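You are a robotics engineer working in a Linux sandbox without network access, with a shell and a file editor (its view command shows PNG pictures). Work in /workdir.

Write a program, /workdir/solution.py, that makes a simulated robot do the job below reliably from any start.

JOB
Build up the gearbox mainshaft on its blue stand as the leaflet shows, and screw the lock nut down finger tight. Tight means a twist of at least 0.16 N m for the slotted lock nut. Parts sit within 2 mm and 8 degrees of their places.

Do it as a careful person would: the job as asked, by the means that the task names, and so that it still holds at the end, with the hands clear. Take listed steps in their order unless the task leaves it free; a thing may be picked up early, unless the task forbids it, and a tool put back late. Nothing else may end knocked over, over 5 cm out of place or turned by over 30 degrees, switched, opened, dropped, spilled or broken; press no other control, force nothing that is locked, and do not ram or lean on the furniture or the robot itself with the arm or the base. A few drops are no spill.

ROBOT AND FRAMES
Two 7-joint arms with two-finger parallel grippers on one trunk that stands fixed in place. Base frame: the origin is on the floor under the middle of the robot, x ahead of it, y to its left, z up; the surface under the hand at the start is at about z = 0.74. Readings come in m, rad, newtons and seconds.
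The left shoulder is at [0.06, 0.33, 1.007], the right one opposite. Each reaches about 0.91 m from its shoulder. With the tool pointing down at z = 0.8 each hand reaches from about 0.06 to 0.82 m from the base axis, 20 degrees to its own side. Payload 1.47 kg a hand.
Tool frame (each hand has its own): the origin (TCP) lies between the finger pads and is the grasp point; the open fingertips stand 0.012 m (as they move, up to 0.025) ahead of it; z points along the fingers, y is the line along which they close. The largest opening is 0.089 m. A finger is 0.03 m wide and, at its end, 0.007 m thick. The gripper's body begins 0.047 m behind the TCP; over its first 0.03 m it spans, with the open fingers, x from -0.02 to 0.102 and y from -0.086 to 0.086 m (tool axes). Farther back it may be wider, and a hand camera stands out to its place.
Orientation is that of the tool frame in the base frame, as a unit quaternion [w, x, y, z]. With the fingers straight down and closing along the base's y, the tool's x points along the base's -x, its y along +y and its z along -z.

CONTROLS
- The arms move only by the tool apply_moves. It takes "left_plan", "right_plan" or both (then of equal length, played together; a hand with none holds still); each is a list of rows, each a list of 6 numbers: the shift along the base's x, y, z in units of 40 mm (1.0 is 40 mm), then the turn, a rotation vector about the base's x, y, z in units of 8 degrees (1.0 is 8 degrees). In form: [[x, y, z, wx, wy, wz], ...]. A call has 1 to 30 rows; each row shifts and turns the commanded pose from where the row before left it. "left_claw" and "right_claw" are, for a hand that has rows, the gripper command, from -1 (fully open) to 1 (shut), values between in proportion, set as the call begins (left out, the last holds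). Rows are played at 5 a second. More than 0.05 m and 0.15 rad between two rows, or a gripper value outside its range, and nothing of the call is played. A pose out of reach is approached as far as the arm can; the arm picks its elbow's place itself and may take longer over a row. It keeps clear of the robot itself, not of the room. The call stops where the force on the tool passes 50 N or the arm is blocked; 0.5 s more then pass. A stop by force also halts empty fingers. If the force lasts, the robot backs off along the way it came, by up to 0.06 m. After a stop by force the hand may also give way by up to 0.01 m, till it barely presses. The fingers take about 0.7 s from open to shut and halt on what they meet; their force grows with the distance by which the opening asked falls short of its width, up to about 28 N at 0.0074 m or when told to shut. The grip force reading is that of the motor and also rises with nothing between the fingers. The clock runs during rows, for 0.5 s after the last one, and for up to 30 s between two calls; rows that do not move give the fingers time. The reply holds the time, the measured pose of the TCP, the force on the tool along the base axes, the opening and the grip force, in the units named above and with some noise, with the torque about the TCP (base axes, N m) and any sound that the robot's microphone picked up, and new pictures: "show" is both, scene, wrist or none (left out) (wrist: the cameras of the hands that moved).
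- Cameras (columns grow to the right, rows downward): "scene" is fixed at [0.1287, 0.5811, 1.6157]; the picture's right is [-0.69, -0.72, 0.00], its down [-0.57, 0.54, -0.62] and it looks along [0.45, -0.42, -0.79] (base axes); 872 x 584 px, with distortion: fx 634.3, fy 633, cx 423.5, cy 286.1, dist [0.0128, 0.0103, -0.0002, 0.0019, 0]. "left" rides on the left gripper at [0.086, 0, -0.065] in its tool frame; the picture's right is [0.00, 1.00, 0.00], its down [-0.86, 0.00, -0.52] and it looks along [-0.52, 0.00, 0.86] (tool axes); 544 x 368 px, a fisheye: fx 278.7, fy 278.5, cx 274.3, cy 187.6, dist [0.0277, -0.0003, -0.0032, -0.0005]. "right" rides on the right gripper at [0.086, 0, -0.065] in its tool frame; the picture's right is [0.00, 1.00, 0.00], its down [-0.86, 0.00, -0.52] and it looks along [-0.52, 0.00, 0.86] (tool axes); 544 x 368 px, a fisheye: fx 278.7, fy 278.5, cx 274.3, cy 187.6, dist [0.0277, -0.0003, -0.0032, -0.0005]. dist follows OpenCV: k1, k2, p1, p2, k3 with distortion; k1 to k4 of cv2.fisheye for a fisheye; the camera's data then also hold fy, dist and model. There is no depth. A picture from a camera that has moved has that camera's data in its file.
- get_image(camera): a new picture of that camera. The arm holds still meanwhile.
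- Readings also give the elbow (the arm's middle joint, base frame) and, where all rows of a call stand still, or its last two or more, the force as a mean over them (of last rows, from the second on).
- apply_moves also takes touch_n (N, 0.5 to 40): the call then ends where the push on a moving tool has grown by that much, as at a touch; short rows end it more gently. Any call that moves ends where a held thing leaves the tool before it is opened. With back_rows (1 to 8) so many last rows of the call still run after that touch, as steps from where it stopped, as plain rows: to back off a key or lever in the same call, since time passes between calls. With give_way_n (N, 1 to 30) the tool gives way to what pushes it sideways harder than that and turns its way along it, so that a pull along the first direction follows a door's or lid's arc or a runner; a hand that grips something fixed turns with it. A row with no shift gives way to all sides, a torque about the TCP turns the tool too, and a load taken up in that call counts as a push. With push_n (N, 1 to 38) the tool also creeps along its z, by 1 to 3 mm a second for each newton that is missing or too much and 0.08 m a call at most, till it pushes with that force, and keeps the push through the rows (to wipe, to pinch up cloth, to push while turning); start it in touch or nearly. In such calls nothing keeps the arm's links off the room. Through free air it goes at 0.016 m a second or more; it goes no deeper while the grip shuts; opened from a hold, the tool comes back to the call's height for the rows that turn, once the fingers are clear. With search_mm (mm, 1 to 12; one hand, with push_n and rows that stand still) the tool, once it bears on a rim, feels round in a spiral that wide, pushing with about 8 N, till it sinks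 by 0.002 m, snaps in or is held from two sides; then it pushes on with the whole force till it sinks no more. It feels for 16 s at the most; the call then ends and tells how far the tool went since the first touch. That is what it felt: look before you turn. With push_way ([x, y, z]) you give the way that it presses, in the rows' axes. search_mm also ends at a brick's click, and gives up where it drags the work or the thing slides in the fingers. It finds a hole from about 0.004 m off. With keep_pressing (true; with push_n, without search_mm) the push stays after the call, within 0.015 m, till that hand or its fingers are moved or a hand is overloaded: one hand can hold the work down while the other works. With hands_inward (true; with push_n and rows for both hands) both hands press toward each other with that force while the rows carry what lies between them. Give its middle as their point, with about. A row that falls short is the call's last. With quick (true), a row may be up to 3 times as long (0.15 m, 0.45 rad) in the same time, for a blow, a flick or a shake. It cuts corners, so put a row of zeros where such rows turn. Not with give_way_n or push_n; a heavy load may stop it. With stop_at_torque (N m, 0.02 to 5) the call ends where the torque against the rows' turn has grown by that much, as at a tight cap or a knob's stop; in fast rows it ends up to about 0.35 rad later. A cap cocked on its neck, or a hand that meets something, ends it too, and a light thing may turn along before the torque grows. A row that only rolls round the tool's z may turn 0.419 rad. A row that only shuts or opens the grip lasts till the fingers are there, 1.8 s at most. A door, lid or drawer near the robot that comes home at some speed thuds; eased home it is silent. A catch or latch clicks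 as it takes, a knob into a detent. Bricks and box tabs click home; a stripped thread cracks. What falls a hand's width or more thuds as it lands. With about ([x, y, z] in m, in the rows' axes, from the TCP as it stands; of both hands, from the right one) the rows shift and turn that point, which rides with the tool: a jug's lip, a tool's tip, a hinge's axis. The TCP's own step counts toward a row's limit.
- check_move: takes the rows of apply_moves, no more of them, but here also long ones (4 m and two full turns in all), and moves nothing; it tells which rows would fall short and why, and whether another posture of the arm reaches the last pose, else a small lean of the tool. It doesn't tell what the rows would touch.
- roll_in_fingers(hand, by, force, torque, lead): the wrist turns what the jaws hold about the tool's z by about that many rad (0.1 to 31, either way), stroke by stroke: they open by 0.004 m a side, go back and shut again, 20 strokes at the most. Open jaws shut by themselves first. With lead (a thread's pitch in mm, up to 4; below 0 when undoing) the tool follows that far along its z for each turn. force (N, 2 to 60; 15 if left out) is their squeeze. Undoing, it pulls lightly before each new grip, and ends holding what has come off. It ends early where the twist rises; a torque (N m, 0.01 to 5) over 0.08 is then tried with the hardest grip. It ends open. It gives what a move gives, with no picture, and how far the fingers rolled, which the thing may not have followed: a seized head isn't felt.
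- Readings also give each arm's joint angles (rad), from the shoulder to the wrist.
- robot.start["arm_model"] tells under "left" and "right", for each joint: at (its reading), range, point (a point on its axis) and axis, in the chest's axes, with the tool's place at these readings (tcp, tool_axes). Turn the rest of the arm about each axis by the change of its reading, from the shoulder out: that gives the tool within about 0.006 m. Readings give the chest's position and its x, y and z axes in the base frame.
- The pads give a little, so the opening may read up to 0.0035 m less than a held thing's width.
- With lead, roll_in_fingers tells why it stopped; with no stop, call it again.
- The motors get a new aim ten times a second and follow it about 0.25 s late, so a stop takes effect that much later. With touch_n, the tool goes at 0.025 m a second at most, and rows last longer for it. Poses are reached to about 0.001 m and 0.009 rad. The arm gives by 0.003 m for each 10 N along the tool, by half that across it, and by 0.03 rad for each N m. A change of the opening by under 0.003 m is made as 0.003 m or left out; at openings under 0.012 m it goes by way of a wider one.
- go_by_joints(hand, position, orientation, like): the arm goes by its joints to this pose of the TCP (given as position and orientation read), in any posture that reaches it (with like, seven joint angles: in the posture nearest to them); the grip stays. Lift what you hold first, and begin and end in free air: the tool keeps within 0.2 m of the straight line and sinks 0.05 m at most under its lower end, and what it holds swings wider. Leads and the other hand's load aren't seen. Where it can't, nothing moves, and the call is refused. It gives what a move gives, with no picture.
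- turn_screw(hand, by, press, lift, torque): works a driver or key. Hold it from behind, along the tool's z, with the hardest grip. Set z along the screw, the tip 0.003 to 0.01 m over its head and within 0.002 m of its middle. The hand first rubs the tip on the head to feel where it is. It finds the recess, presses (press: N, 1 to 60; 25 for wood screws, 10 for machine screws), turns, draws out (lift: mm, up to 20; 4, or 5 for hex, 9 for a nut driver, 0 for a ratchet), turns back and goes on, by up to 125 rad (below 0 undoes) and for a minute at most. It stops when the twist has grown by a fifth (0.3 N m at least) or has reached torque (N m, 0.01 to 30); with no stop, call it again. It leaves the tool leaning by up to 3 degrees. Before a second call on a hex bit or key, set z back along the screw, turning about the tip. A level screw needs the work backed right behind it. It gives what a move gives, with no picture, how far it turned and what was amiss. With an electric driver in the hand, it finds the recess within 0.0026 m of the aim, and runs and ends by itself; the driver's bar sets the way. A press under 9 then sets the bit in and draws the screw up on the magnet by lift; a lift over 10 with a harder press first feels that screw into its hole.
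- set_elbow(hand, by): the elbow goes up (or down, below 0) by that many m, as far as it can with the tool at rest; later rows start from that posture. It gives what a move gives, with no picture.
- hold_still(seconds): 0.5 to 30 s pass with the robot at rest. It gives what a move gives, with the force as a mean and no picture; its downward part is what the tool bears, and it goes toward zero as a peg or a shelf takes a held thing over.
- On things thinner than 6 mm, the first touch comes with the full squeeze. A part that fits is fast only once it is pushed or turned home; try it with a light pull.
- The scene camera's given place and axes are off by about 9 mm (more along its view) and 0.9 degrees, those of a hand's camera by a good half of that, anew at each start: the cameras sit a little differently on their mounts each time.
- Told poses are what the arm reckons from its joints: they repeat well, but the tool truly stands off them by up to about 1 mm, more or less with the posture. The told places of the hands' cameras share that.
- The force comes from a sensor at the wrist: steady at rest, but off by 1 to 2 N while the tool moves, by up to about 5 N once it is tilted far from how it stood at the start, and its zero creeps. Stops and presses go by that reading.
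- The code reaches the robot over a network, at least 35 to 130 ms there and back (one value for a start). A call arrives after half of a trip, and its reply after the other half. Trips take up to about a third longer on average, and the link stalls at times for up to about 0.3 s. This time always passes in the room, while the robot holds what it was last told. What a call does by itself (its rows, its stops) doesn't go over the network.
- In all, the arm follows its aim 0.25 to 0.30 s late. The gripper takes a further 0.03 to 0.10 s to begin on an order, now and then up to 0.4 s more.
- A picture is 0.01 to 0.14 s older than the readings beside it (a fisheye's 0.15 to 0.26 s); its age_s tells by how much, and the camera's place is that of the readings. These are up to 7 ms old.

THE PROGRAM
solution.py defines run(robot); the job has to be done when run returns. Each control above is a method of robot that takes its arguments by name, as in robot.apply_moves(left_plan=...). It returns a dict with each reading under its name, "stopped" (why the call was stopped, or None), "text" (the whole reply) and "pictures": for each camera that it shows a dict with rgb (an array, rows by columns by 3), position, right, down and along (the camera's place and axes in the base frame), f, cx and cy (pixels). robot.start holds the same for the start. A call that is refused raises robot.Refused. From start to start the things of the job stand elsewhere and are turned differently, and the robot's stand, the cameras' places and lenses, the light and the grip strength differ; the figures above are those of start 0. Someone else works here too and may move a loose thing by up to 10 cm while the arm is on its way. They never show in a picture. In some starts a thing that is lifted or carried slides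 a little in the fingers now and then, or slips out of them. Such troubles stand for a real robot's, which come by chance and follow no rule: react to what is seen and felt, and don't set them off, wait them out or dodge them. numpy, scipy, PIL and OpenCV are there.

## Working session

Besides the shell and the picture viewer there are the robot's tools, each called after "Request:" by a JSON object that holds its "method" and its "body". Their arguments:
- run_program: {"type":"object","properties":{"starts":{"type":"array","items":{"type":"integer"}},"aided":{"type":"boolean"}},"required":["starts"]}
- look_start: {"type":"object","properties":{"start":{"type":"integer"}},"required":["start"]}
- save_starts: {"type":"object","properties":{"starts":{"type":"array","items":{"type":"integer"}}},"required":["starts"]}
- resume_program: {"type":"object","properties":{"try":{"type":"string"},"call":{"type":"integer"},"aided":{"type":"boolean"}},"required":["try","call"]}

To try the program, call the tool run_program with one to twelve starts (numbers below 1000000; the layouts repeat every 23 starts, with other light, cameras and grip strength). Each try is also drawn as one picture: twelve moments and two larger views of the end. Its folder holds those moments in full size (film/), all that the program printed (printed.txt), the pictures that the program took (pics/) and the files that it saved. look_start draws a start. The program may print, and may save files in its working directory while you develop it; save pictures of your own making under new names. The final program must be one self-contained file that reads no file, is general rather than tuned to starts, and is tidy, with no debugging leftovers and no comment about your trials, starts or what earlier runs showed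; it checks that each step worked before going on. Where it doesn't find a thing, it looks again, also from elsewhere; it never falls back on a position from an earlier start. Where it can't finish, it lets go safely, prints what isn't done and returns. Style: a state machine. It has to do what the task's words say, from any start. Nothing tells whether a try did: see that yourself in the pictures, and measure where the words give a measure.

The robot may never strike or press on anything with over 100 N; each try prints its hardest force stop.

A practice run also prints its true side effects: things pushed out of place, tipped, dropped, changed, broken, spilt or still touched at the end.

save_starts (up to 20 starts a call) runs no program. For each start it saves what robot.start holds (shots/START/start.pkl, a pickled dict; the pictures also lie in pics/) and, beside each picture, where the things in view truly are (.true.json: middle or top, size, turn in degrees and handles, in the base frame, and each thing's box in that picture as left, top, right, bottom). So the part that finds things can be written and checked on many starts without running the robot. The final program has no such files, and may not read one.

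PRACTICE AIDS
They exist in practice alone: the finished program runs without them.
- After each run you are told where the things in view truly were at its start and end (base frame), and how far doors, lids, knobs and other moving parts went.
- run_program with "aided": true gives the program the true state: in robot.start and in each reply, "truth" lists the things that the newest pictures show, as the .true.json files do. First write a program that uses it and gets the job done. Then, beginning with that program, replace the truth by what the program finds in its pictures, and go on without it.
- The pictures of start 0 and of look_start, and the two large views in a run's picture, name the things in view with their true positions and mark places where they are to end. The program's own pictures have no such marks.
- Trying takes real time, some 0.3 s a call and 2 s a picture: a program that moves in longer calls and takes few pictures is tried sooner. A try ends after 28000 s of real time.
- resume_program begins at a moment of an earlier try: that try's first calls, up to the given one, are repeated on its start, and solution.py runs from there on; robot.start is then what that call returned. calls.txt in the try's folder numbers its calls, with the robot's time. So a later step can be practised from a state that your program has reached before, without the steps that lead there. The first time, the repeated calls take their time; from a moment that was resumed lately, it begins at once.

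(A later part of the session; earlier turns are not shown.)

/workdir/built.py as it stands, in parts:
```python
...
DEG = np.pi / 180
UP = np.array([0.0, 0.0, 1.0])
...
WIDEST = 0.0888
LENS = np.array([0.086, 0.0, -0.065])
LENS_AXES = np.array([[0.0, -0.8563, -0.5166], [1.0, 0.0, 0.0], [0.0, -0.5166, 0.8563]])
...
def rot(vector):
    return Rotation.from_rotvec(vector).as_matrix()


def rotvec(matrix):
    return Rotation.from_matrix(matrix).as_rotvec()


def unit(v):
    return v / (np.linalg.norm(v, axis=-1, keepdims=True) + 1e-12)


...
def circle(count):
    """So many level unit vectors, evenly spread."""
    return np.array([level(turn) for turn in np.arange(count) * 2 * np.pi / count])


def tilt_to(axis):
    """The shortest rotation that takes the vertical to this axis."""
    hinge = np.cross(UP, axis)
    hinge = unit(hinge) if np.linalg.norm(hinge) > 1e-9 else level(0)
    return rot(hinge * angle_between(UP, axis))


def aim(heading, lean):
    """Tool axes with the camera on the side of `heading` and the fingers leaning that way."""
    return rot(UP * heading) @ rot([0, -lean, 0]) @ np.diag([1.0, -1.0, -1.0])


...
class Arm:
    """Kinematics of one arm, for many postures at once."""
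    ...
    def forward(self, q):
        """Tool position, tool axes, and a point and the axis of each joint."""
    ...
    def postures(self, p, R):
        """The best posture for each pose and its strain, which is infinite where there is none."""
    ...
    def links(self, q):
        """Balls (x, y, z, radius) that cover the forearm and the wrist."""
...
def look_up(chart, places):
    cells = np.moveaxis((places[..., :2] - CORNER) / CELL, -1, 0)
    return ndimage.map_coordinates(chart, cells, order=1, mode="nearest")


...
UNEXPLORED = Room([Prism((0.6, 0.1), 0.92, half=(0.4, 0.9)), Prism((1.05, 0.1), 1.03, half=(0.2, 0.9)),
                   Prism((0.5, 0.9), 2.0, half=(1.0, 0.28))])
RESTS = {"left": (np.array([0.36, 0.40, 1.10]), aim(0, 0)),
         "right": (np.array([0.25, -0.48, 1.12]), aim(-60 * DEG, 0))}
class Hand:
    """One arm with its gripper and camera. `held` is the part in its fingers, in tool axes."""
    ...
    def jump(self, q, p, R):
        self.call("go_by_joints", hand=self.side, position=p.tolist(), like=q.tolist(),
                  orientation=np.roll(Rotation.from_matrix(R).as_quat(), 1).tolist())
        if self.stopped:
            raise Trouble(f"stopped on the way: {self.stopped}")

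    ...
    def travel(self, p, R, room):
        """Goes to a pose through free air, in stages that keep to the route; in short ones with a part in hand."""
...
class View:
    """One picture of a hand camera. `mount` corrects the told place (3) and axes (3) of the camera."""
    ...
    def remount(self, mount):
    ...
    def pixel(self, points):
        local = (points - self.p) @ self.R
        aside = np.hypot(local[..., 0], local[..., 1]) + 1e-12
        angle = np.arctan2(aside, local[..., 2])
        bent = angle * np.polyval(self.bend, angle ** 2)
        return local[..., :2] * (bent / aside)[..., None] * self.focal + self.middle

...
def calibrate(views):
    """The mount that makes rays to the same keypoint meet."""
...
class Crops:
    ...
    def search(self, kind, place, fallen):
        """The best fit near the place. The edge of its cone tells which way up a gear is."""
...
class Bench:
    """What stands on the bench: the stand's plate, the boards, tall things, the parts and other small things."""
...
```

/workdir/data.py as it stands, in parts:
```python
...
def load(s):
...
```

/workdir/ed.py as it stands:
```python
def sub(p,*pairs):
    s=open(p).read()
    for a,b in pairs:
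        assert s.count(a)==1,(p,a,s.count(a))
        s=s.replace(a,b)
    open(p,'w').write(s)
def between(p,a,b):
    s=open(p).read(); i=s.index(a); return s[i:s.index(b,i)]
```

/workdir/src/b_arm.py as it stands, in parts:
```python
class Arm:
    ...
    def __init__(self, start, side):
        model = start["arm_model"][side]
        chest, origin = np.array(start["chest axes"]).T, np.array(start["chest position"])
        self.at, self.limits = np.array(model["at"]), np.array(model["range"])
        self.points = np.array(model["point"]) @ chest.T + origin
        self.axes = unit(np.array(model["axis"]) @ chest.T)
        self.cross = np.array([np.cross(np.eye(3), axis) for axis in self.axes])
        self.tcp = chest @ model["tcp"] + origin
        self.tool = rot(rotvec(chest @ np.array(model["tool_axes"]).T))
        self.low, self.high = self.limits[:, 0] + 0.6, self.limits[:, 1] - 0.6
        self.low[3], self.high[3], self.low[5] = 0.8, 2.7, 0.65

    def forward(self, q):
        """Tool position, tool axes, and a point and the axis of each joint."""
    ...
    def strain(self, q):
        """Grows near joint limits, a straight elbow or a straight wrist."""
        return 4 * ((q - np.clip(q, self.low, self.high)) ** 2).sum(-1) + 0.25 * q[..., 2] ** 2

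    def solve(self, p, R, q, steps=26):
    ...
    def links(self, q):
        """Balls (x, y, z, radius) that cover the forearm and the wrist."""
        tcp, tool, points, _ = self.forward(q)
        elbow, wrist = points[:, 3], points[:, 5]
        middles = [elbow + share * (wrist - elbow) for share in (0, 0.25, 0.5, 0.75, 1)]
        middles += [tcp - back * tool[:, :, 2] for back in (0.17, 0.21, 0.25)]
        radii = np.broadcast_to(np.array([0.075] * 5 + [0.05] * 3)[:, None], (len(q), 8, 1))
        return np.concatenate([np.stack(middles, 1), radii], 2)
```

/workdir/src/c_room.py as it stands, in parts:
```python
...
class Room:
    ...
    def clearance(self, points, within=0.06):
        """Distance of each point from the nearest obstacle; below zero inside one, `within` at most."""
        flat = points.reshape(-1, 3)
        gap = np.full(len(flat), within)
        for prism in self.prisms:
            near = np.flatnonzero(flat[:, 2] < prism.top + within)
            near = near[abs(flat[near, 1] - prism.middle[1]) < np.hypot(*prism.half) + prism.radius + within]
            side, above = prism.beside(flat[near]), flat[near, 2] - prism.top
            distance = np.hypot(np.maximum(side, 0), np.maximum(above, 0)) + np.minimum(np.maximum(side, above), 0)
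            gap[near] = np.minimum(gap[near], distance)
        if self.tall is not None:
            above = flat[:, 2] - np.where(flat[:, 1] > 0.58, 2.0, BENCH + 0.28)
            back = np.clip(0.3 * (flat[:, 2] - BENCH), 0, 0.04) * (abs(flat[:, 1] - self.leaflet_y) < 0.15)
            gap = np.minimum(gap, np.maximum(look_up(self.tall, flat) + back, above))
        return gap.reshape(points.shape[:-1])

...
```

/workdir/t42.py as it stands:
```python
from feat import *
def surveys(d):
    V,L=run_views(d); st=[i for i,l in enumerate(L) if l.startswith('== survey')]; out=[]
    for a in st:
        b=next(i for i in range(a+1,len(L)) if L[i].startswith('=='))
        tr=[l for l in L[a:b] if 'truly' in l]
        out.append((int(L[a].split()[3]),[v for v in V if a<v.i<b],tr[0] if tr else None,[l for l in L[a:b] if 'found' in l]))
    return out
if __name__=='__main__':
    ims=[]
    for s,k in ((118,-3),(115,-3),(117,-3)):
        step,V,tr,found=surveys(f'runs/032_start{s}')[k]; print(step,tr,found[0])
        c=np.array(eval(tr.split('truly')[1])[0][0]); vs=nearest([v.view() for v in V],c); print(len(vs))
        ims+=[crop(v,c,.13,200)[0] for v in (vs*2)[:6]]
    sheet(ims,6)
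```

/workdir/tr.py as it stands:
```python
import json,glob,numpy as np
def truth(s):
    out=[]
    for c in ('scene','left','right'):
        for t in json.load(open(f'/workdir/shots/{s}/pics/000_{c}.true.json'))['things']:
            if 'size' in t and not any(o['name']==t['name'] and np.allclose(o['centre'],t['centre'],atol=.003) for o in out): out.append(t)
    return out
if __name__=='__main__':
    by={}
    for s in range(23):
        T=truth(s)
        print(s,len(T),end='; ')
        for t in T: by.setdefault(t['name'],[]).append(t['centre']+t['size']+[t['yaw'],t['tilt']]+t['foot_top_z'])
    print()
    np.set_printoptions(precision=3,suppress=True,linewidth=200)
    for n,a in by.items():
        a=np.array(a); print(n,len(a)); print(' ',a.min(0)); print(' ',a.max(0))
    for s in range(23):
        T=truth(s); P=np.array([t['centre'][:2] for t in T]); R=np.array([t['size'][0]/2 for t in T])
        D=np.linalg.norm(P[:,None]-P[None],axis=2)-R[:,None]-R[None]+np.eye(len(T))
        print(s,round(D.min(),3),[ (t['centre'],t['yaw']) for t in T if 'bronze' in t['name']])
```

View /workdir/runs/044_start314/film.png

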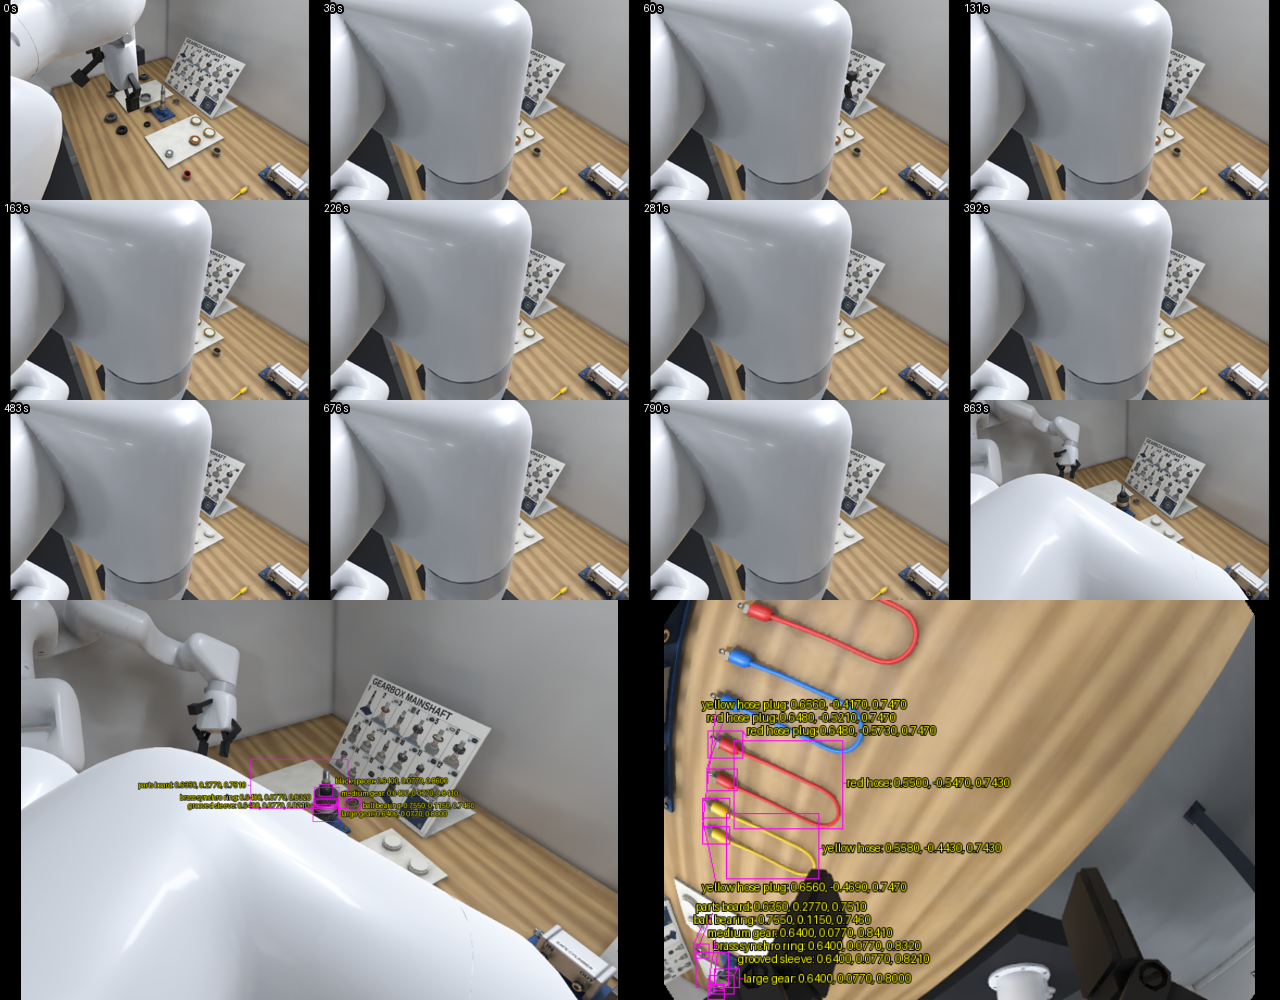

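```bash
cd /workdir && grep -l "leant\|hardest press" runs/*/log.txt | tr '\n' ' '; grep -h -m1 "leant" runs/0[34]*/log.txt | cut -c1-330; cat t46.py | head -40; cat data.py | head -40
```

```text
"""Later surveys with truth: is the wanted part found?"""
from t42 import *
D=[d for g in sys.argv[2:] for d in sorted(glob.glob(f'runs/{g}')) if os.path.exists(d+'/log.txt') and open(d+'/log.txt').read().count('truly [')>1]
for d in D[int(sys.argv[1])::2]:
    S=surveys(d); vs=[v.view() for v in S[0][1]]; B=Bench(vs); find(B,vs,0); first=list(B.parts); last=[]; n=0
    for step,V,tr,found in S[1:]:
        if not tr or 'None' in tr or last.count(tr)>1: continue
        last.append(tr); T=eval(tr.split('truly')[1]); kind=STEPS[step][0]
        if not T: continue
        for k in ALL[n:step]:
            p=min((p for p in first if p.kind.name==k.name),key=lambda p:np.linalg.norm(p.middle[:2]-B.plate.middle)); first.remove(p); B.note_taken(p)
        n=step; [B.note_taken(p) for p in first if p.kind.name==kind.name and 'synchro' not in kind.name]; t0=time.process_time()
        find(B,[v.view() for v in V],step); P=[p for p in B.parts if p.kind.name==kind.name]
        e=[min(np.linalg.norm(p.middle-t[0]) for t in T) for p in P]
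        if max(e)>.006 or P[0].score<.15: print(d[5:],kind.name,T,[(round(x*1e3),round(p.tilt/DEG),round(float(p.score),2),p.kind is not kind) for x,p in zip(e,P)],'BAD'*int(max(e)>.008),round(time.process_time()-t0),flush=True)
    print(d[5:],len(last),flush=True)
from built import *
import glob,json,pickle,os,sys,time
from tr import truth
np.set_printoptions(precision=3,suppress=True,linewidth=170)
def pic(f):
    d=json.load(open(f[:-4]+'.json')); d['rgb']=cv2.imread(f)[...,::-1].copy(); return d
def rundir(s): return sorted(glob.glob(f'/workdir/runs/01[89]_start{s}'))[-1]
NAMES=['washer','needle','gear','ring','hub','sleeve','spacer','bearing','nut']
def load(s):
    d=rundir(s); fs=sorted(glob.glob(d+'/pics/*left.png'))[1:]; log=json.load(open(d+'/log.json')); del fs[13]; assert len(fs)==len(log)
    cf=f'/workdir/cache/cal{s}.pkl'
    if not os.path.exists(cf):
        vs=[View(pic(f),np.zeros(6),WIDEST) for f,l in zip(fs,log) if l['tag']=='survey']
        t=time.process_time(); m,P=calibrate(vs); pickle.dump((m,P),open(cf,'wb'))
        m2,_=calibrate(vs[::2]); m3,_=calibrate(vs[1::2])
        print(s,len(P),round(time.process_time()-t,1),(m[:3]*1e3).round(1),(m[3:]/DEG).round(2),((m2-m3)[:3]*1e3).round(1),((m2-m3)[3:]/DEG).round(2))
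    m,P=pickle.load(open(cf,'rb'))
    vs=[View(pic(f),m,WIDEST) for f in fs]
    for v,l,f in zip(vs,log,fs): v.tag=l['tag']; v.truth=l['truth']; v.file=f
    survey=[v for v in vs if v.tag=='survey']; T={}
    for v in survey:
        for t in v.truth:
            if 'size' in t: T[t['name']+str(np.round(t['centre'],2))]=t
    parts=[t for t in T.values() if any(n in t['name'] for n in NAMES)]
    for t in parts: t['views']=[v for v in vs if v.tag==t['name']+str(t['centre'])]
    return dict(survey=survey,parts=parts,others=[t for t in T.values() if 'views' not in t],P=P,mount=m)
STARTS=[s for s in range(23) if s!=20]
def sheet(ims,cols,out='/workdir/v/m.jpg'):
    from mont import mont
    mont([np.ascontiguousarray(i[...,::-1]) for i in ims],cols,out)
def crop(v,c,size=.09,n=180,img=None):
    c=np.array(c); d=unit(c-v.p); r=unit(np.cross(d,UP)); dn=np.cross(d,r); t=(np.arange(n)+.5)/n*size-size/2
    uv=v.pixel(c+t[None,:,None]*r+t[:,None,None]*dn).astype(np.float32)
    im=cv2.remap(v.rgb if img is None else img,uv[...,0],uv[...,1],cv2.INTER_CUBIC)
    def to(P):
        q=np.array(P)-v.p; q=q*(np.linalg.norm(c-v.p)/(q@d))[...,None]; return np.stack([q@r,q@dn],-1)/size*n+n/2-.5
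    return im,to
if __name__=='__main__':
    for s in STARTS[int(sys.argv[1])::2]: load(s)
```

```bash
cd /workdir && cat > w1.py <<'EOF'
from built import *
import glob,json,sys,pickle,re
np.set_printoptions(precision=3,suppress=True,linewidth=170)
def pic(f):
    d=json.load(open(f[:-4]+'.json')); d['rgb']=cv2.imread(f)[...,::-1].copy(); return d
def bench(run):
    fs=sorted(glob.glob(f'runs/{run}/pics/*left.png'),key=lambda f:int(re.search(r'(\d+)_left',f).group(1)))[1:15]
    vs=[View(pic(f),np.zeros(6),WIDEST) for f in fs]; m=calibrate(vs)
    for v in vs: v.remount(m)
    return Bench(vs),vs
if __name__=='__main__':
    ims=[]
    for run in sys.argv[1:]:
        B,vs=bench(run); pickle.dump(B,open(f'cache/bench_{run}.pkl','wb'))
        wall=[]
        for x in (0.25,0.3,0.4,0.5,0.6,0.7,0.8):
            ys=np.arange(0.45,0.95,0.002); d=look_up(B.tall,np.stack([ys*0+x,ys],1)); wall.append(ys[np.argmax(d<0)] if (d<0).any() else np.nan)
        print(run,'plate',np.array(B.plate.middle),'wall y',np.array(wall),flush=True)
        im=np.clip(128+np.nan_to_num(B.backdrop[...,[1,0,0]],posinf=0)*[150,120,120],0,255).astype(np.uint8)
        im[abs(B.tall)<0.0025]=(0,0,255); ims.append(im[::-1,::-1])
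    cv2.imwrite('v/wall.png',np.vstack([np.hstack(ims[i:i+2]) for i in range(0,len(ims),2)]))
EOF
python3 w1.py 043_start314 043_start320 043_start313 043_start315 043_start317 043_start319
```

```text
043_start314 plate [0.642 0.075] wall y [0.642 0.642 0.642 0.64  0.64  0.638 0.638]
043_start320 plate [0.639 0.077] wall y [0.642 0.642 0.642 0.638 0.638 0.642 0.64 ]
043_start313 plate [0.641 0.129] wall y [0.692 0.692 0.692 0.692 0.692 0.694 0.694]
043_start315 plate [0.641 0.179] wall y [0.698 0.718 0.736 0.742 0.742 0.74  0.742]
043_start317 plate [0.639 0.224] wall y [0.706 0.73  0.758 0.786 0.784 0.784 0.784]
043_start319 plate [0.639 0.278] wall y [0.696 0.73  0.746 0.822 0.838 0.838 0.838]
```

View /workdir/v/wall.png

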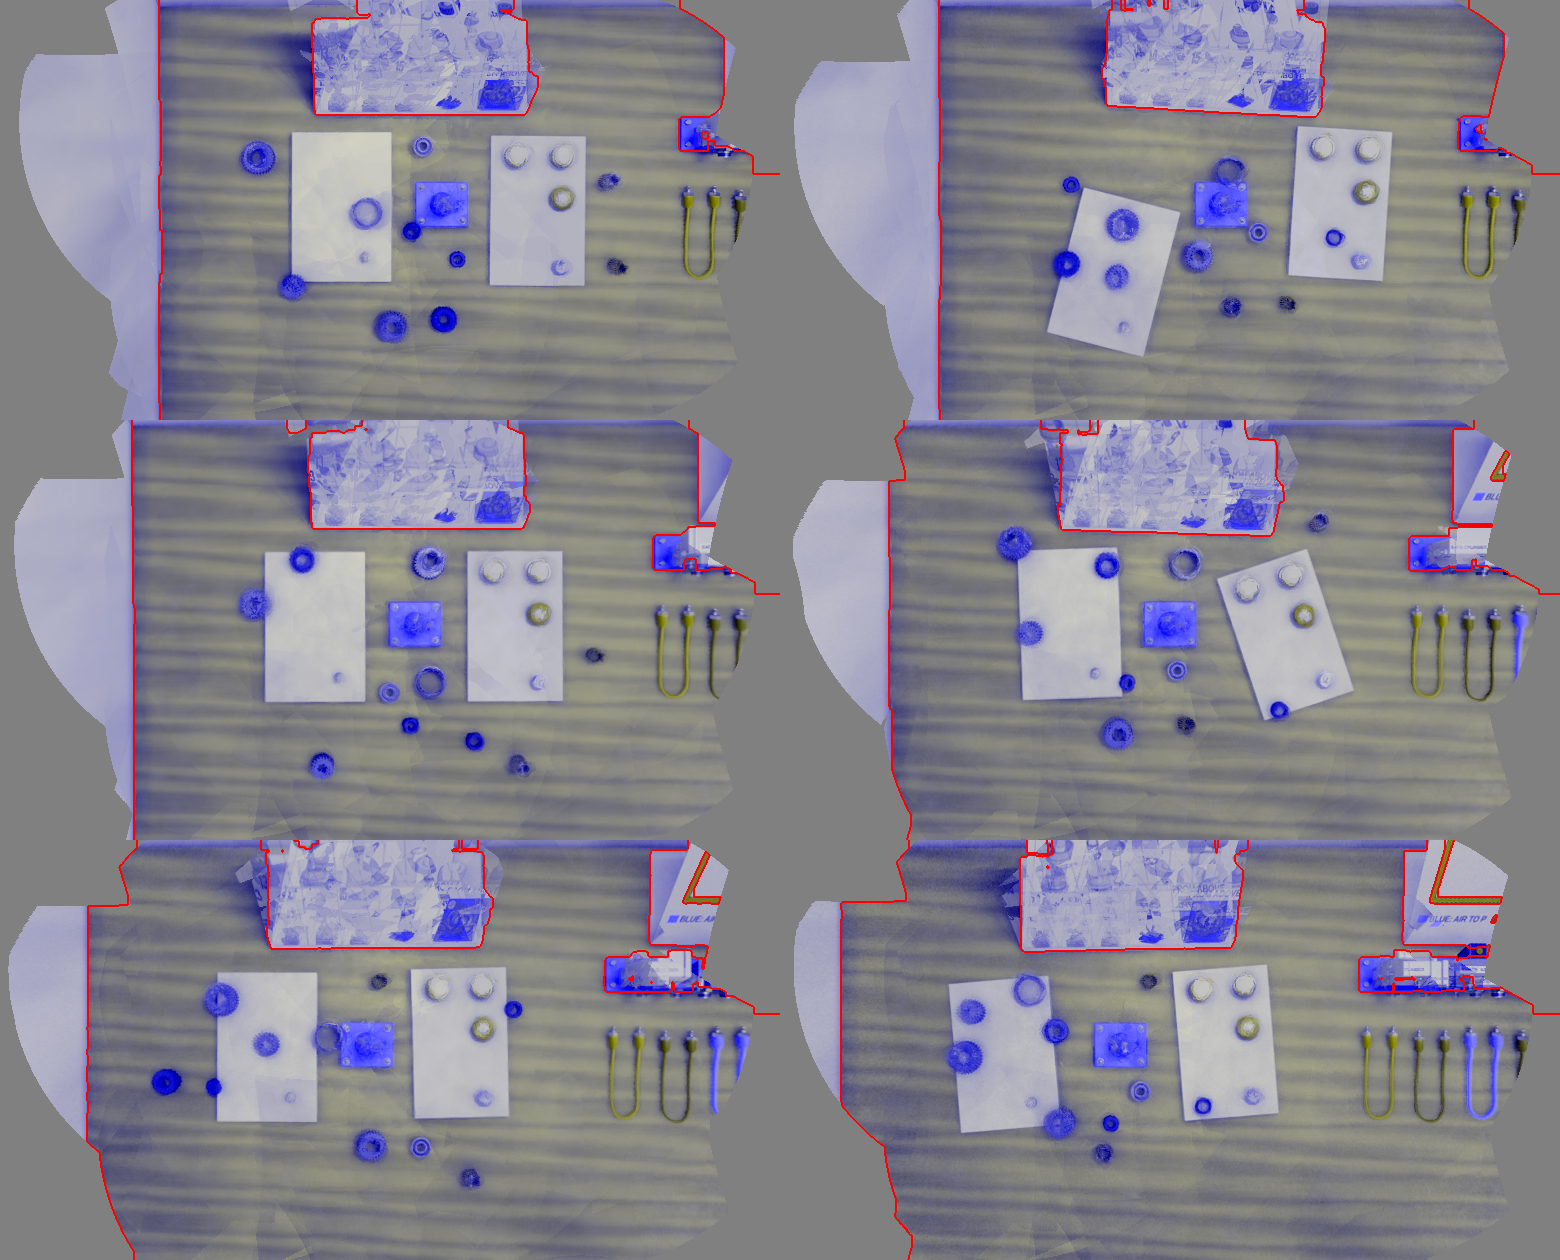

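```bash
cd /workdir && cat > solution.py <<'EOF'
import sys, pickle
sys.path.insert(0,'/workdir')
import numpy as np
from built import *
def run(robot):
    L, Rr = Hand(robot, 'left'), Hand(robot, 'right')
    Rr.travel(*RESTS['right'], UNEXPLORED)
    out = []
    def look_at(place, target):
        z = unit(target - place); best = None
        for roll in np.arange(12) * 30 * DEG:
            x = rot(z * roll) @ unit(np.cross(z, UP)); R = np.array([x, np.cross(z, x), z]).T @ LENS_AXES.T
            R = rot(rotvec(R)); p = place - R @ LENS
            q, s = Rr.arm.postures(p, R)
            if np.isfinite(s[0]) and (best is None or s[0] < best[0]): best = s[0], q[0], p, R
        if best is None: return print('no posture')
        try:
            for st in np.linspace(Rr.q, best[1], 5)[1:]:
                p, R = Rr.arm.forward(st[None])[:2]; Rr.jump(st, p[0], R[0])
        except Trouble as e: print(e)
    look_at(np.array([0.62, -0.15, 1.28]), np.array([0.3, 0.3, 1.2]))
    for p, R in (((0.5, 0.33, 1.0), aim(0, 0)), ((0.45, 0.33, 1.0), aim(60 * DEG, 0)), ((0.3, 0.45, 0.98), aim(0, 0)), ((0.55, 0.2, 1.0), aim(-100 * DEG, 50 * DEG))):
        L.travel(np.array(p), R, UNEXPLORED); robot.hold_still(seconds=0.6)
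        out.append((L.q.copy(), robot.get_image(camera='right')['pictures']['right'], robot.get_image(camera='scene')['pictures']['scene']))
    pickle.dump(({k: v for k, v in robot.start.items() if k != 'pictures'}, out), open('arm.pkl', 'wb'))
EOF
```

```text
(no output)
```

Request:
{"method": "run_program", "body": {"starts": [0,319], "aided": true}}

```text
start 0: the program ran to its end; ended at 31 s after 28 calls; force stops 0; side effects: none; picture: runs/046_start0/film.png
truly, at the start (base frame, m): bronze thrust washer middle [0.569, -0.072, 0.759], turned -88.0 degrees; large needle bearing middle [0.499, -0.073, 0.761], turned 48.0 degrees; large gear middle [0.42, 0.412, 0.753], turned 16.0 degrees; brass synchro ring middle [0.649, 0.021, 0.761], turned -88.0 degrees; splined hub middle [0.68, 0.441, 0.756], turned 151.0 degrees; grooved sleeve middle [0.558, 0.226, 0.75], turned 153.0 degrees; brass synchro ring middle [0.652, -0.069, 0.761], turned -88.0 degrees; small needle bearing middle [0.474, 0.151, 0.752], turned 167.0 degrees; medium gear middle [0.822, 0.471, 0.752], turned 168.0 degrees; black spacer middle [0.565, 0.118, 0.747], turned 68.0 degrees; small gear middle [0.354, 0.231, 0.749], turned 14.0 degrees; ball bearing middle [0.734, 0.143, 0.746], turned -108.0 degrees; steel washer middle [0.434, -0.078, 0.759], turned -88.0 degrees; slotted lock nut middle [0.712, 0.26, 0.746], turned 101.0 degrees
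truly, at the end (base frame, m): bronze thrust washer middle [0.569, -0.072, 0.759], turned -88.0 degrees; large needle bearing middle [0.499, -0.073, 0.761], turned 48.0 degrees; large gear middle [0.42, 0.412, 0.753], turned 16.0 degrees; brass synchro ring middle [0.649, 0.021, 0.761], turned -88.0 degrees; splined hub middle [0.68, 0.441, 0.756], turned 151.0 degrees; grooved sleeve middle [0.558, 0.226, 0.75], turned 153.0 degrees; brass synchro ring middle [0.652, -0.069, 0.761], turned -88.0 degrees; small needle bearing middle [0.474, 0.151, 0.752], turned 167.0 degrees; medium gear middle [0.822, 0.471, 0.752], turned 168.0 degrees; black spacer middle [0.565, 0.118, 0.747], turned 68.0 degrees; small gear middle [0.354, 0.231, 0.749], turned 14.0 degrees; ball bearing middle [0.734, 0.143, 0.746], turned -108.0 degrees; steel washer middle [0.434, -0.078, 0.759], turned -88.0 degrees; slotted lock nut middle [0.712, 0.26, 0.746], turned 101.0 degrees; parts board middle [0.635, 0.377, 0.751], turned -90.0 degrees; parts board middle [0.542, -0.028, 0.751], turned -88.0 degrees

start 319: the program ran to its end; ended at 33 s after 28 calls; force stops 0; side effects: none; picture: runs/046_start319/film.png
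truly, at the start (base frame, m): bronze thrust washer middle [0.673, 0.024, 0.759], turned -85.0 degrees; large needle bearing middle [0.426, 0.31, 0.753], turned -172.0 degrees; large gear middle [0.616, 0.584, 0.761], turned -29.0 degrees; brass synchro ring middle [0.749, 0.12, 0.761], turned -85.0 degrees; splined hub middle [0.668, 0.406, 0.754], turned -74.0 degrees; grooved sleeve middle [0.749, 0.455, 0.758], turned 21.0 degrees; brass synchro ring middle [0.756, 0.03, 0.761], turned -85.0 degrees; small needle bearing middle [0.767, 0.219, 0.752], turned -124.0 degrees; medium gear middle [0.489, 0.396, 0.757], turned 9.0 degrees; black spacer middle [0.518, 0.111, 0.755], turned 3.0 degrees; small gear middle [0.706, 0.569, 0.757], turned 69.0 degrees; ball bearing middle [0.548, 0.238, 0.746], turned -142.0 degrees; steel washer middle [0.539, 0.013, 0.759], turned -85.0 degrees; slotted lock nut middle [0.483, 0.296, 0.746], turned 80.0 degrees; yellow hose middle [0.558, -0.243, 0.743]
truly, at the end (base frame, m): bronze thrust washer middle [0.673, 0.024, 0.759], turned -85.0 degrees; large needle bearing middle [0.426, 0.31, 0.753], turned -172.0 degrees; large gear middle [0.616, 0.584, 0.761], turned -29.0 degrees; brass synchro ring middle [0.749, 0.12, 0.761], turned -85.0 degrees; splined hub middle [0.668, 0.406, 0.754], turned -74.0 degrees; grooved sleeve middle [0.749, 0.455, 0.758], turned 21.0 degrees; brass synchro ring middle [0.756, 0.03, 0.761], turned -85.0 degrees; small needle bearing middle [0.767, 0.219, 0.752], turned -124.0 degrees; medium gear middle [0.489, 0.396, 0.757], turned 9.0 degrees; black spacer middle [0.518, 0.111, 0.755], turned 3.0 degrees; small gear middle [0.706, 0.569, 0.757], turned 69.0 degrees; ball bearing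 middle [0.548, 0.238, 0.746], turned -142.0 degrees; steel washer middle [0.539, 0.013, 0.759], turned -85.0 degrees; slotted lock nut middle [0.483, 0.296, 0.746], turned 80.0 degrees; parts board middle [0.645, 0.066, 0.751], turned -85.0 degrees; parts board middle [0.622, 0.51, 0.751], turned -85.0 degrees
```

```bash
cd /workdir && cat > w2.py <<'EOF'
from built import *
import pickle,sys
np.set_printoptions(precision=3,suppress=True,linewidth=170)
def proj(pic,P):
    if pic['model']!='radial': return View(pic,np.zeros(6),WIDEST).pixel(P)
    l=(P-pic['position'])@np.array([pic['right'],pic['down'],pic['along']]).T
    return l[...,:2]/l[...,2:]*pic['f']+[pic['cx'],pic['cy']]
def draw(pic,arm,q,scale):
    im=cv2.resize(np.ascontiguousarray(pic['rgb'][...,::-1]),None,fx=scale,fy=scale)
    tcp,tool,pts,ax=(a[0] for a in arm.forward(q[None]))
    px=lambda P:(proj(pic,P)*scale).astype(np.int32)
    for b in arm.links(q[None])[0]:
        d=unit(b[:3]-pic['position']); cv2.polylines(im,[px(b[:3]+b[3]*circle(24)@tilt_to(d).T)],True,(0,200,0),1)
    for j in (3,5):
        for s,c in((1,(0,0,255)),(-1,(255,0,0))):
            for k in (0.05,0.1,0.15): cv2.circle(im,tuple(px(pts[j]+s*k*ax[j]).tolist()),3,c,-1)
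    return im
s,out=pickle.load(open('runs/046_start0/arm.pkl','rb')); arm=Arm(s,'left')
ims=[draw(r,arm,q,1.45) for q,r,sc in out]
cv2.imwrite('v/arm.png',np.vstack([np.hstack(ims[:2]),np.hstack(ims[2:])]))
ims=[draw(sc,arm,q,0.9) for q,r,sc in out]
cv2.imwrite('v/arm2.png',np.vstack([np.hstack(ims[:2]),np.hstack(ims[2:])]))
s=pickle.load(open('runs/044_start314/state.pkl','rb')); arm=Arm(s,'left'); q=np.array([s['left_joint angles']])
tcp,tool,pts,ax=arm.forward(q); print(ax[0,3],ax[0,5])
EOF
python3 w2.py
```

```text
[-0.168  0.789 -0.591] [-0.102  0.863 -0.495]
```

View /workdir/v/arm.png

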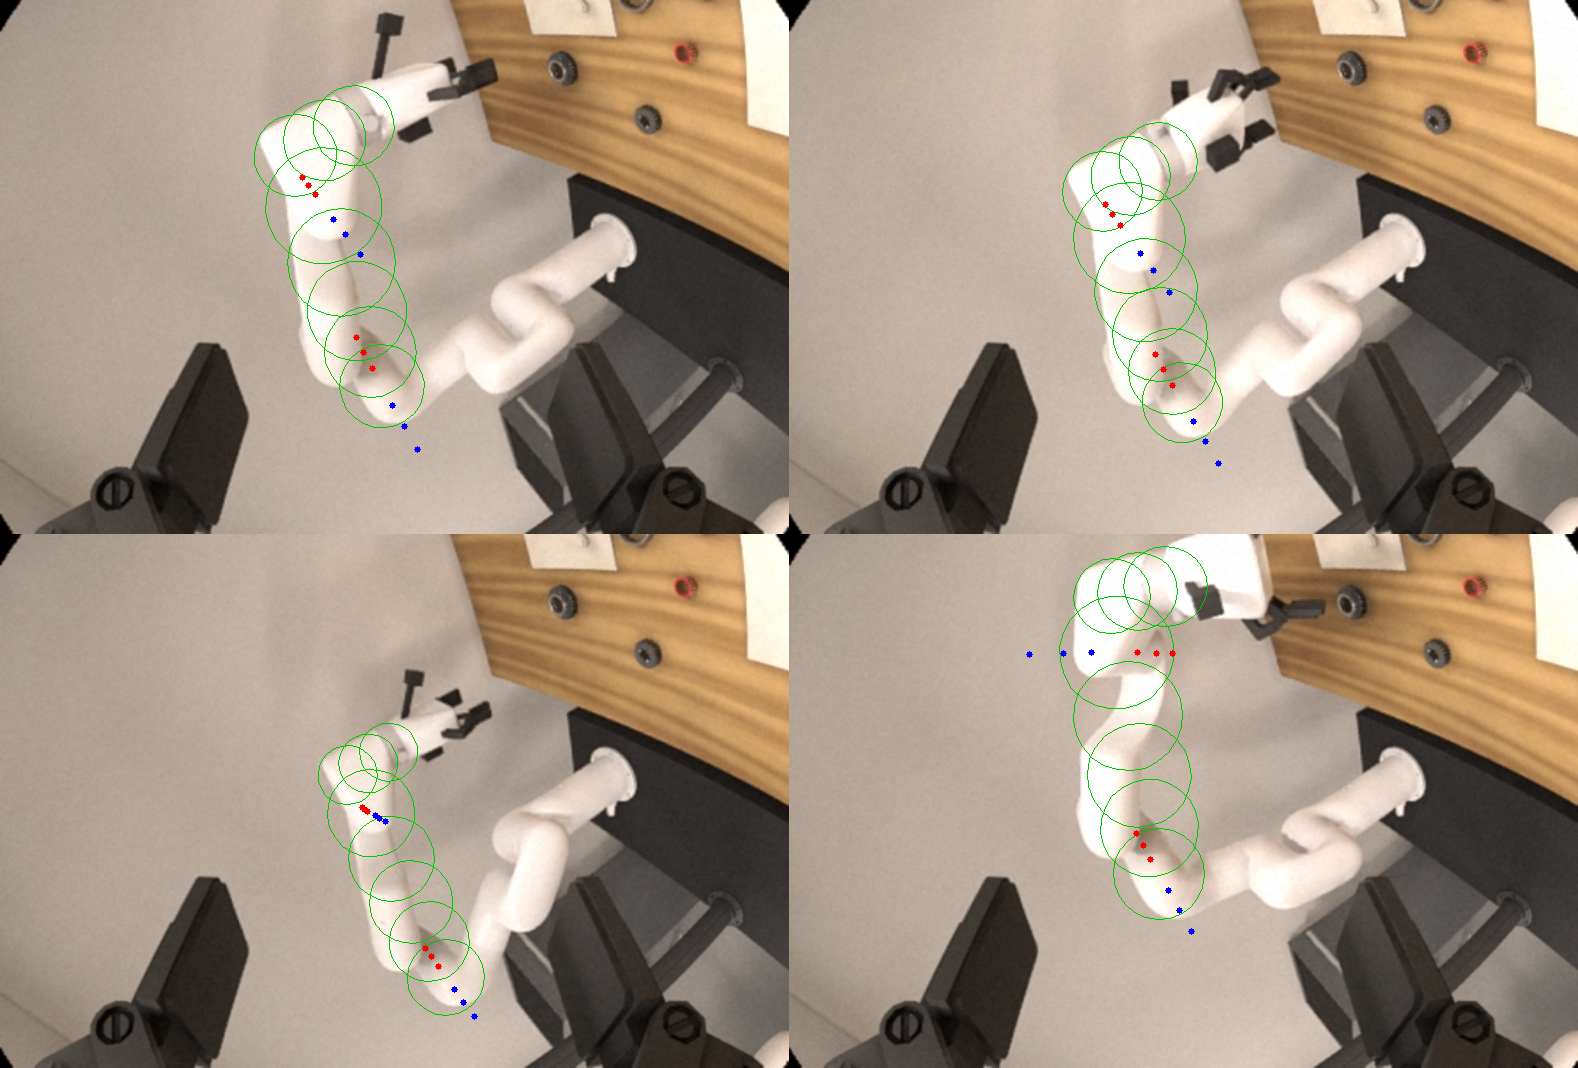

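View /workdir/v/arm2.png

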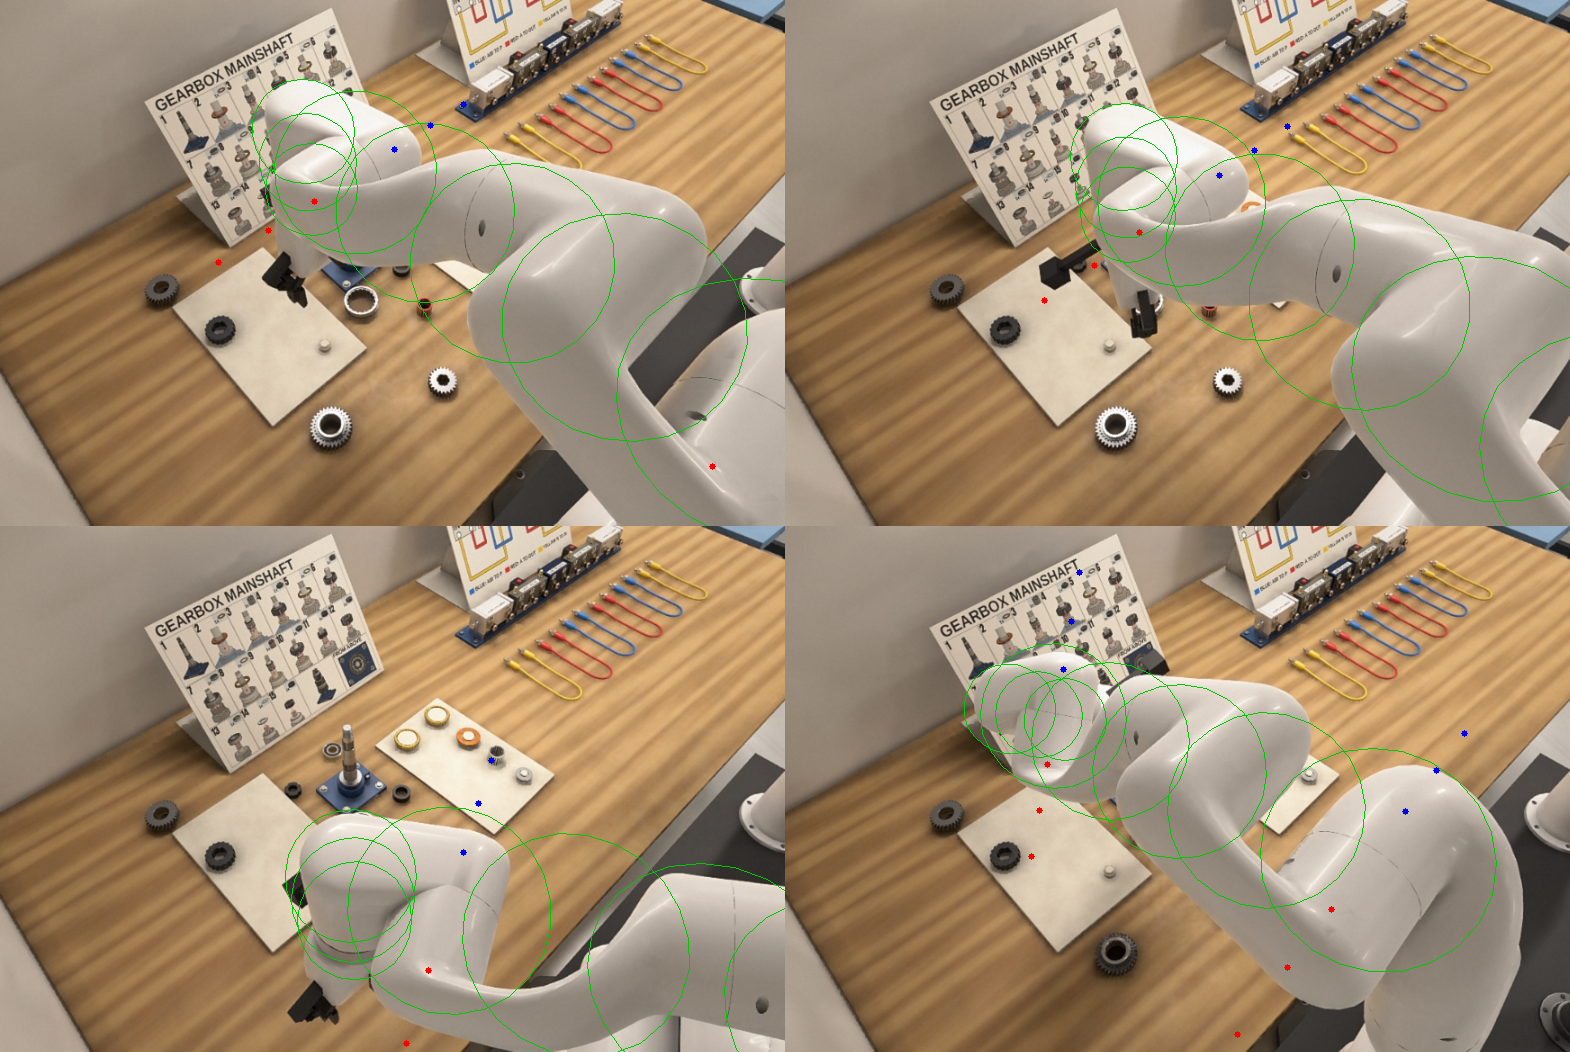

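```bash
cd /workdir && cat > p2.py <<'EOF'
from ed import sub
sub('src/b_arm.py',
 ('''        self.low[3], self.high[3], self.low[5] = 0.8, 2.7, 0.65
''', '''        self.low[3], self.high[3], self.low[5] = 0.8, 2.7, 0.65
        self.blocked = []       # postures on the way to which the arm has met something
'''),
 ('''        """Grows near joint limits, a straight elbow or a straight wrist."""
        return 4 * ((q - np.clip(q, self.low, self.high)) ** 2).sum(-1) + 0.25 * q[..., 2] ** 2
''', '''        """Grows near joint limits, a straight elbow, a straight wrist or a posture that was blocked."""
        shunned = sum(3 * np.exp(-((q - posture) ** 2).sum(-1)) for posture in self.blocked)
        return 4 * ((q - np.clip(q, self.low, self.high)) ** 2).sum(-1) + 0.25 * q[..., 2] ** 2 + shunned
'''),
 ('''        """Balls (x, y, z, radius) that cover the forearm and the wrist."""
        tcp, tool, points, _ = self.forward(q)
        elbow, wrist = points[:, 3], points[:, 5]
        middles = [elbow + share * (wrist - elbow) for share in (0, 0.25, 0.5, 0.75, 1)]
        middles += [tcp - back * tool[:, :, 2] for back in (0.17, 0.21, 0.25)]
        radii = np.broadcast_to(np.array([0.075] * 5 + [0.05] * 3)[:, None], (len(q), 8, 1))
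        return np.concatenate([np.stack(middles, 1), radii], 2)
''', '''        """Balls (x, y, z, radius) that cover the elbow, the cranked forearm and the wrist."""
        tcp, tool, points, axes = self.forward(q)
        elbow, wrist = points[:, 3], points[:, 5]
        forearm = unit(axes[:, 4] * (axes[:, 4] * (wrist - elbow)).sum(1, keepdims=True))
        middles = [elbow, *(wrist - back * forearm for back in (0.24, 0.15, 0.075, 0))]
        middles += [tcp - back * tool[:, :, 2] for back in (0.17, 0.21, 0.25)]
        radii = np.broadcast_to(np.array([0.12] * 2 + [0.08] * 3 + [0.05] * 3)[:, None], (len(q), 8, 1))
        return np.concatenate([np.stack(middles, 1), radii], 2)
'''))
sub('src/c_room.py',
 ('''            above = flat[:, 2] - np.where(flat[:, 1] > 0.58, 2.0, BENCH + 0.28)
''', '''            above = flat[:, 2] - (BENCH + 0.28)
'''))
EOF
PYTHONPATH=. python3 p2.py; grep -n "UNEXPLORED = " -A2 src/*.py; grep -n "TRUNK = " -B3 src/*.py; grep -n "gaps(" src/*.py
```

```text
src/c_room.py:89:UNEXPLORED = Room([Prism((0.6, 0.1), 0.92, half=(0.4, 0.9)), Prism((1.05, 0.1), 1.03, half=(0.2, 0.9)),
src/c_room.py-90-                   Prism((0.5, 0.9), 2.0, half=(1.0, 0.28))])
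src/c_room.py-85-        return self.clearance(place + np.multiply.outer(np.linspace(0.04, 0.2, 17), ways)).min(0)
src/c_room.py-86-
src/c_room.py-87-
src/c_room.py:88:TRUNK = Prism((0, 0), 1.4, radius=0.17)
src/d_hand.py:83:    def arm_gaps(self, q, room):
src/d_hand.py:87:    def gaps(self, q, room):
src/d_hand.py:91:                       self.arm_gaps(q, room)], 0)
src/d_hand.py:104:        margin = min(0.02, min(self.gaps(np.array([self.q, goal]), room)) - 4 * MM)
src/d_hand.py:107:            return self.gaps(np.linspace(a, b, 3 + int(abs(a - b).max() / 0.06)), room).min() >= margin
src/d_hand.py:152:            if self.gaps(q[best][None], room)[0] > 0.025:
src/h_grasp.py:90:        gap = np.minimum(hand.arm_gaps(q, room), hand.arm_gaps(above, room))
src/i_job.py:85:            usable = np.isfinite(strain) & (self.left.gaps(q, room) > 0)
src/i_job.py:140:            if np.isfinite(strain).all() and self.left.arm_gaps(q, room).min() > 0.005:
src/i_job.py:281:            free &= (placed(GRIPPER_BODY, p, R)[..., 2].min(1) > BENCH + 4 * MM) & (hand.arm_gaps(q, room) > 0.01)
```

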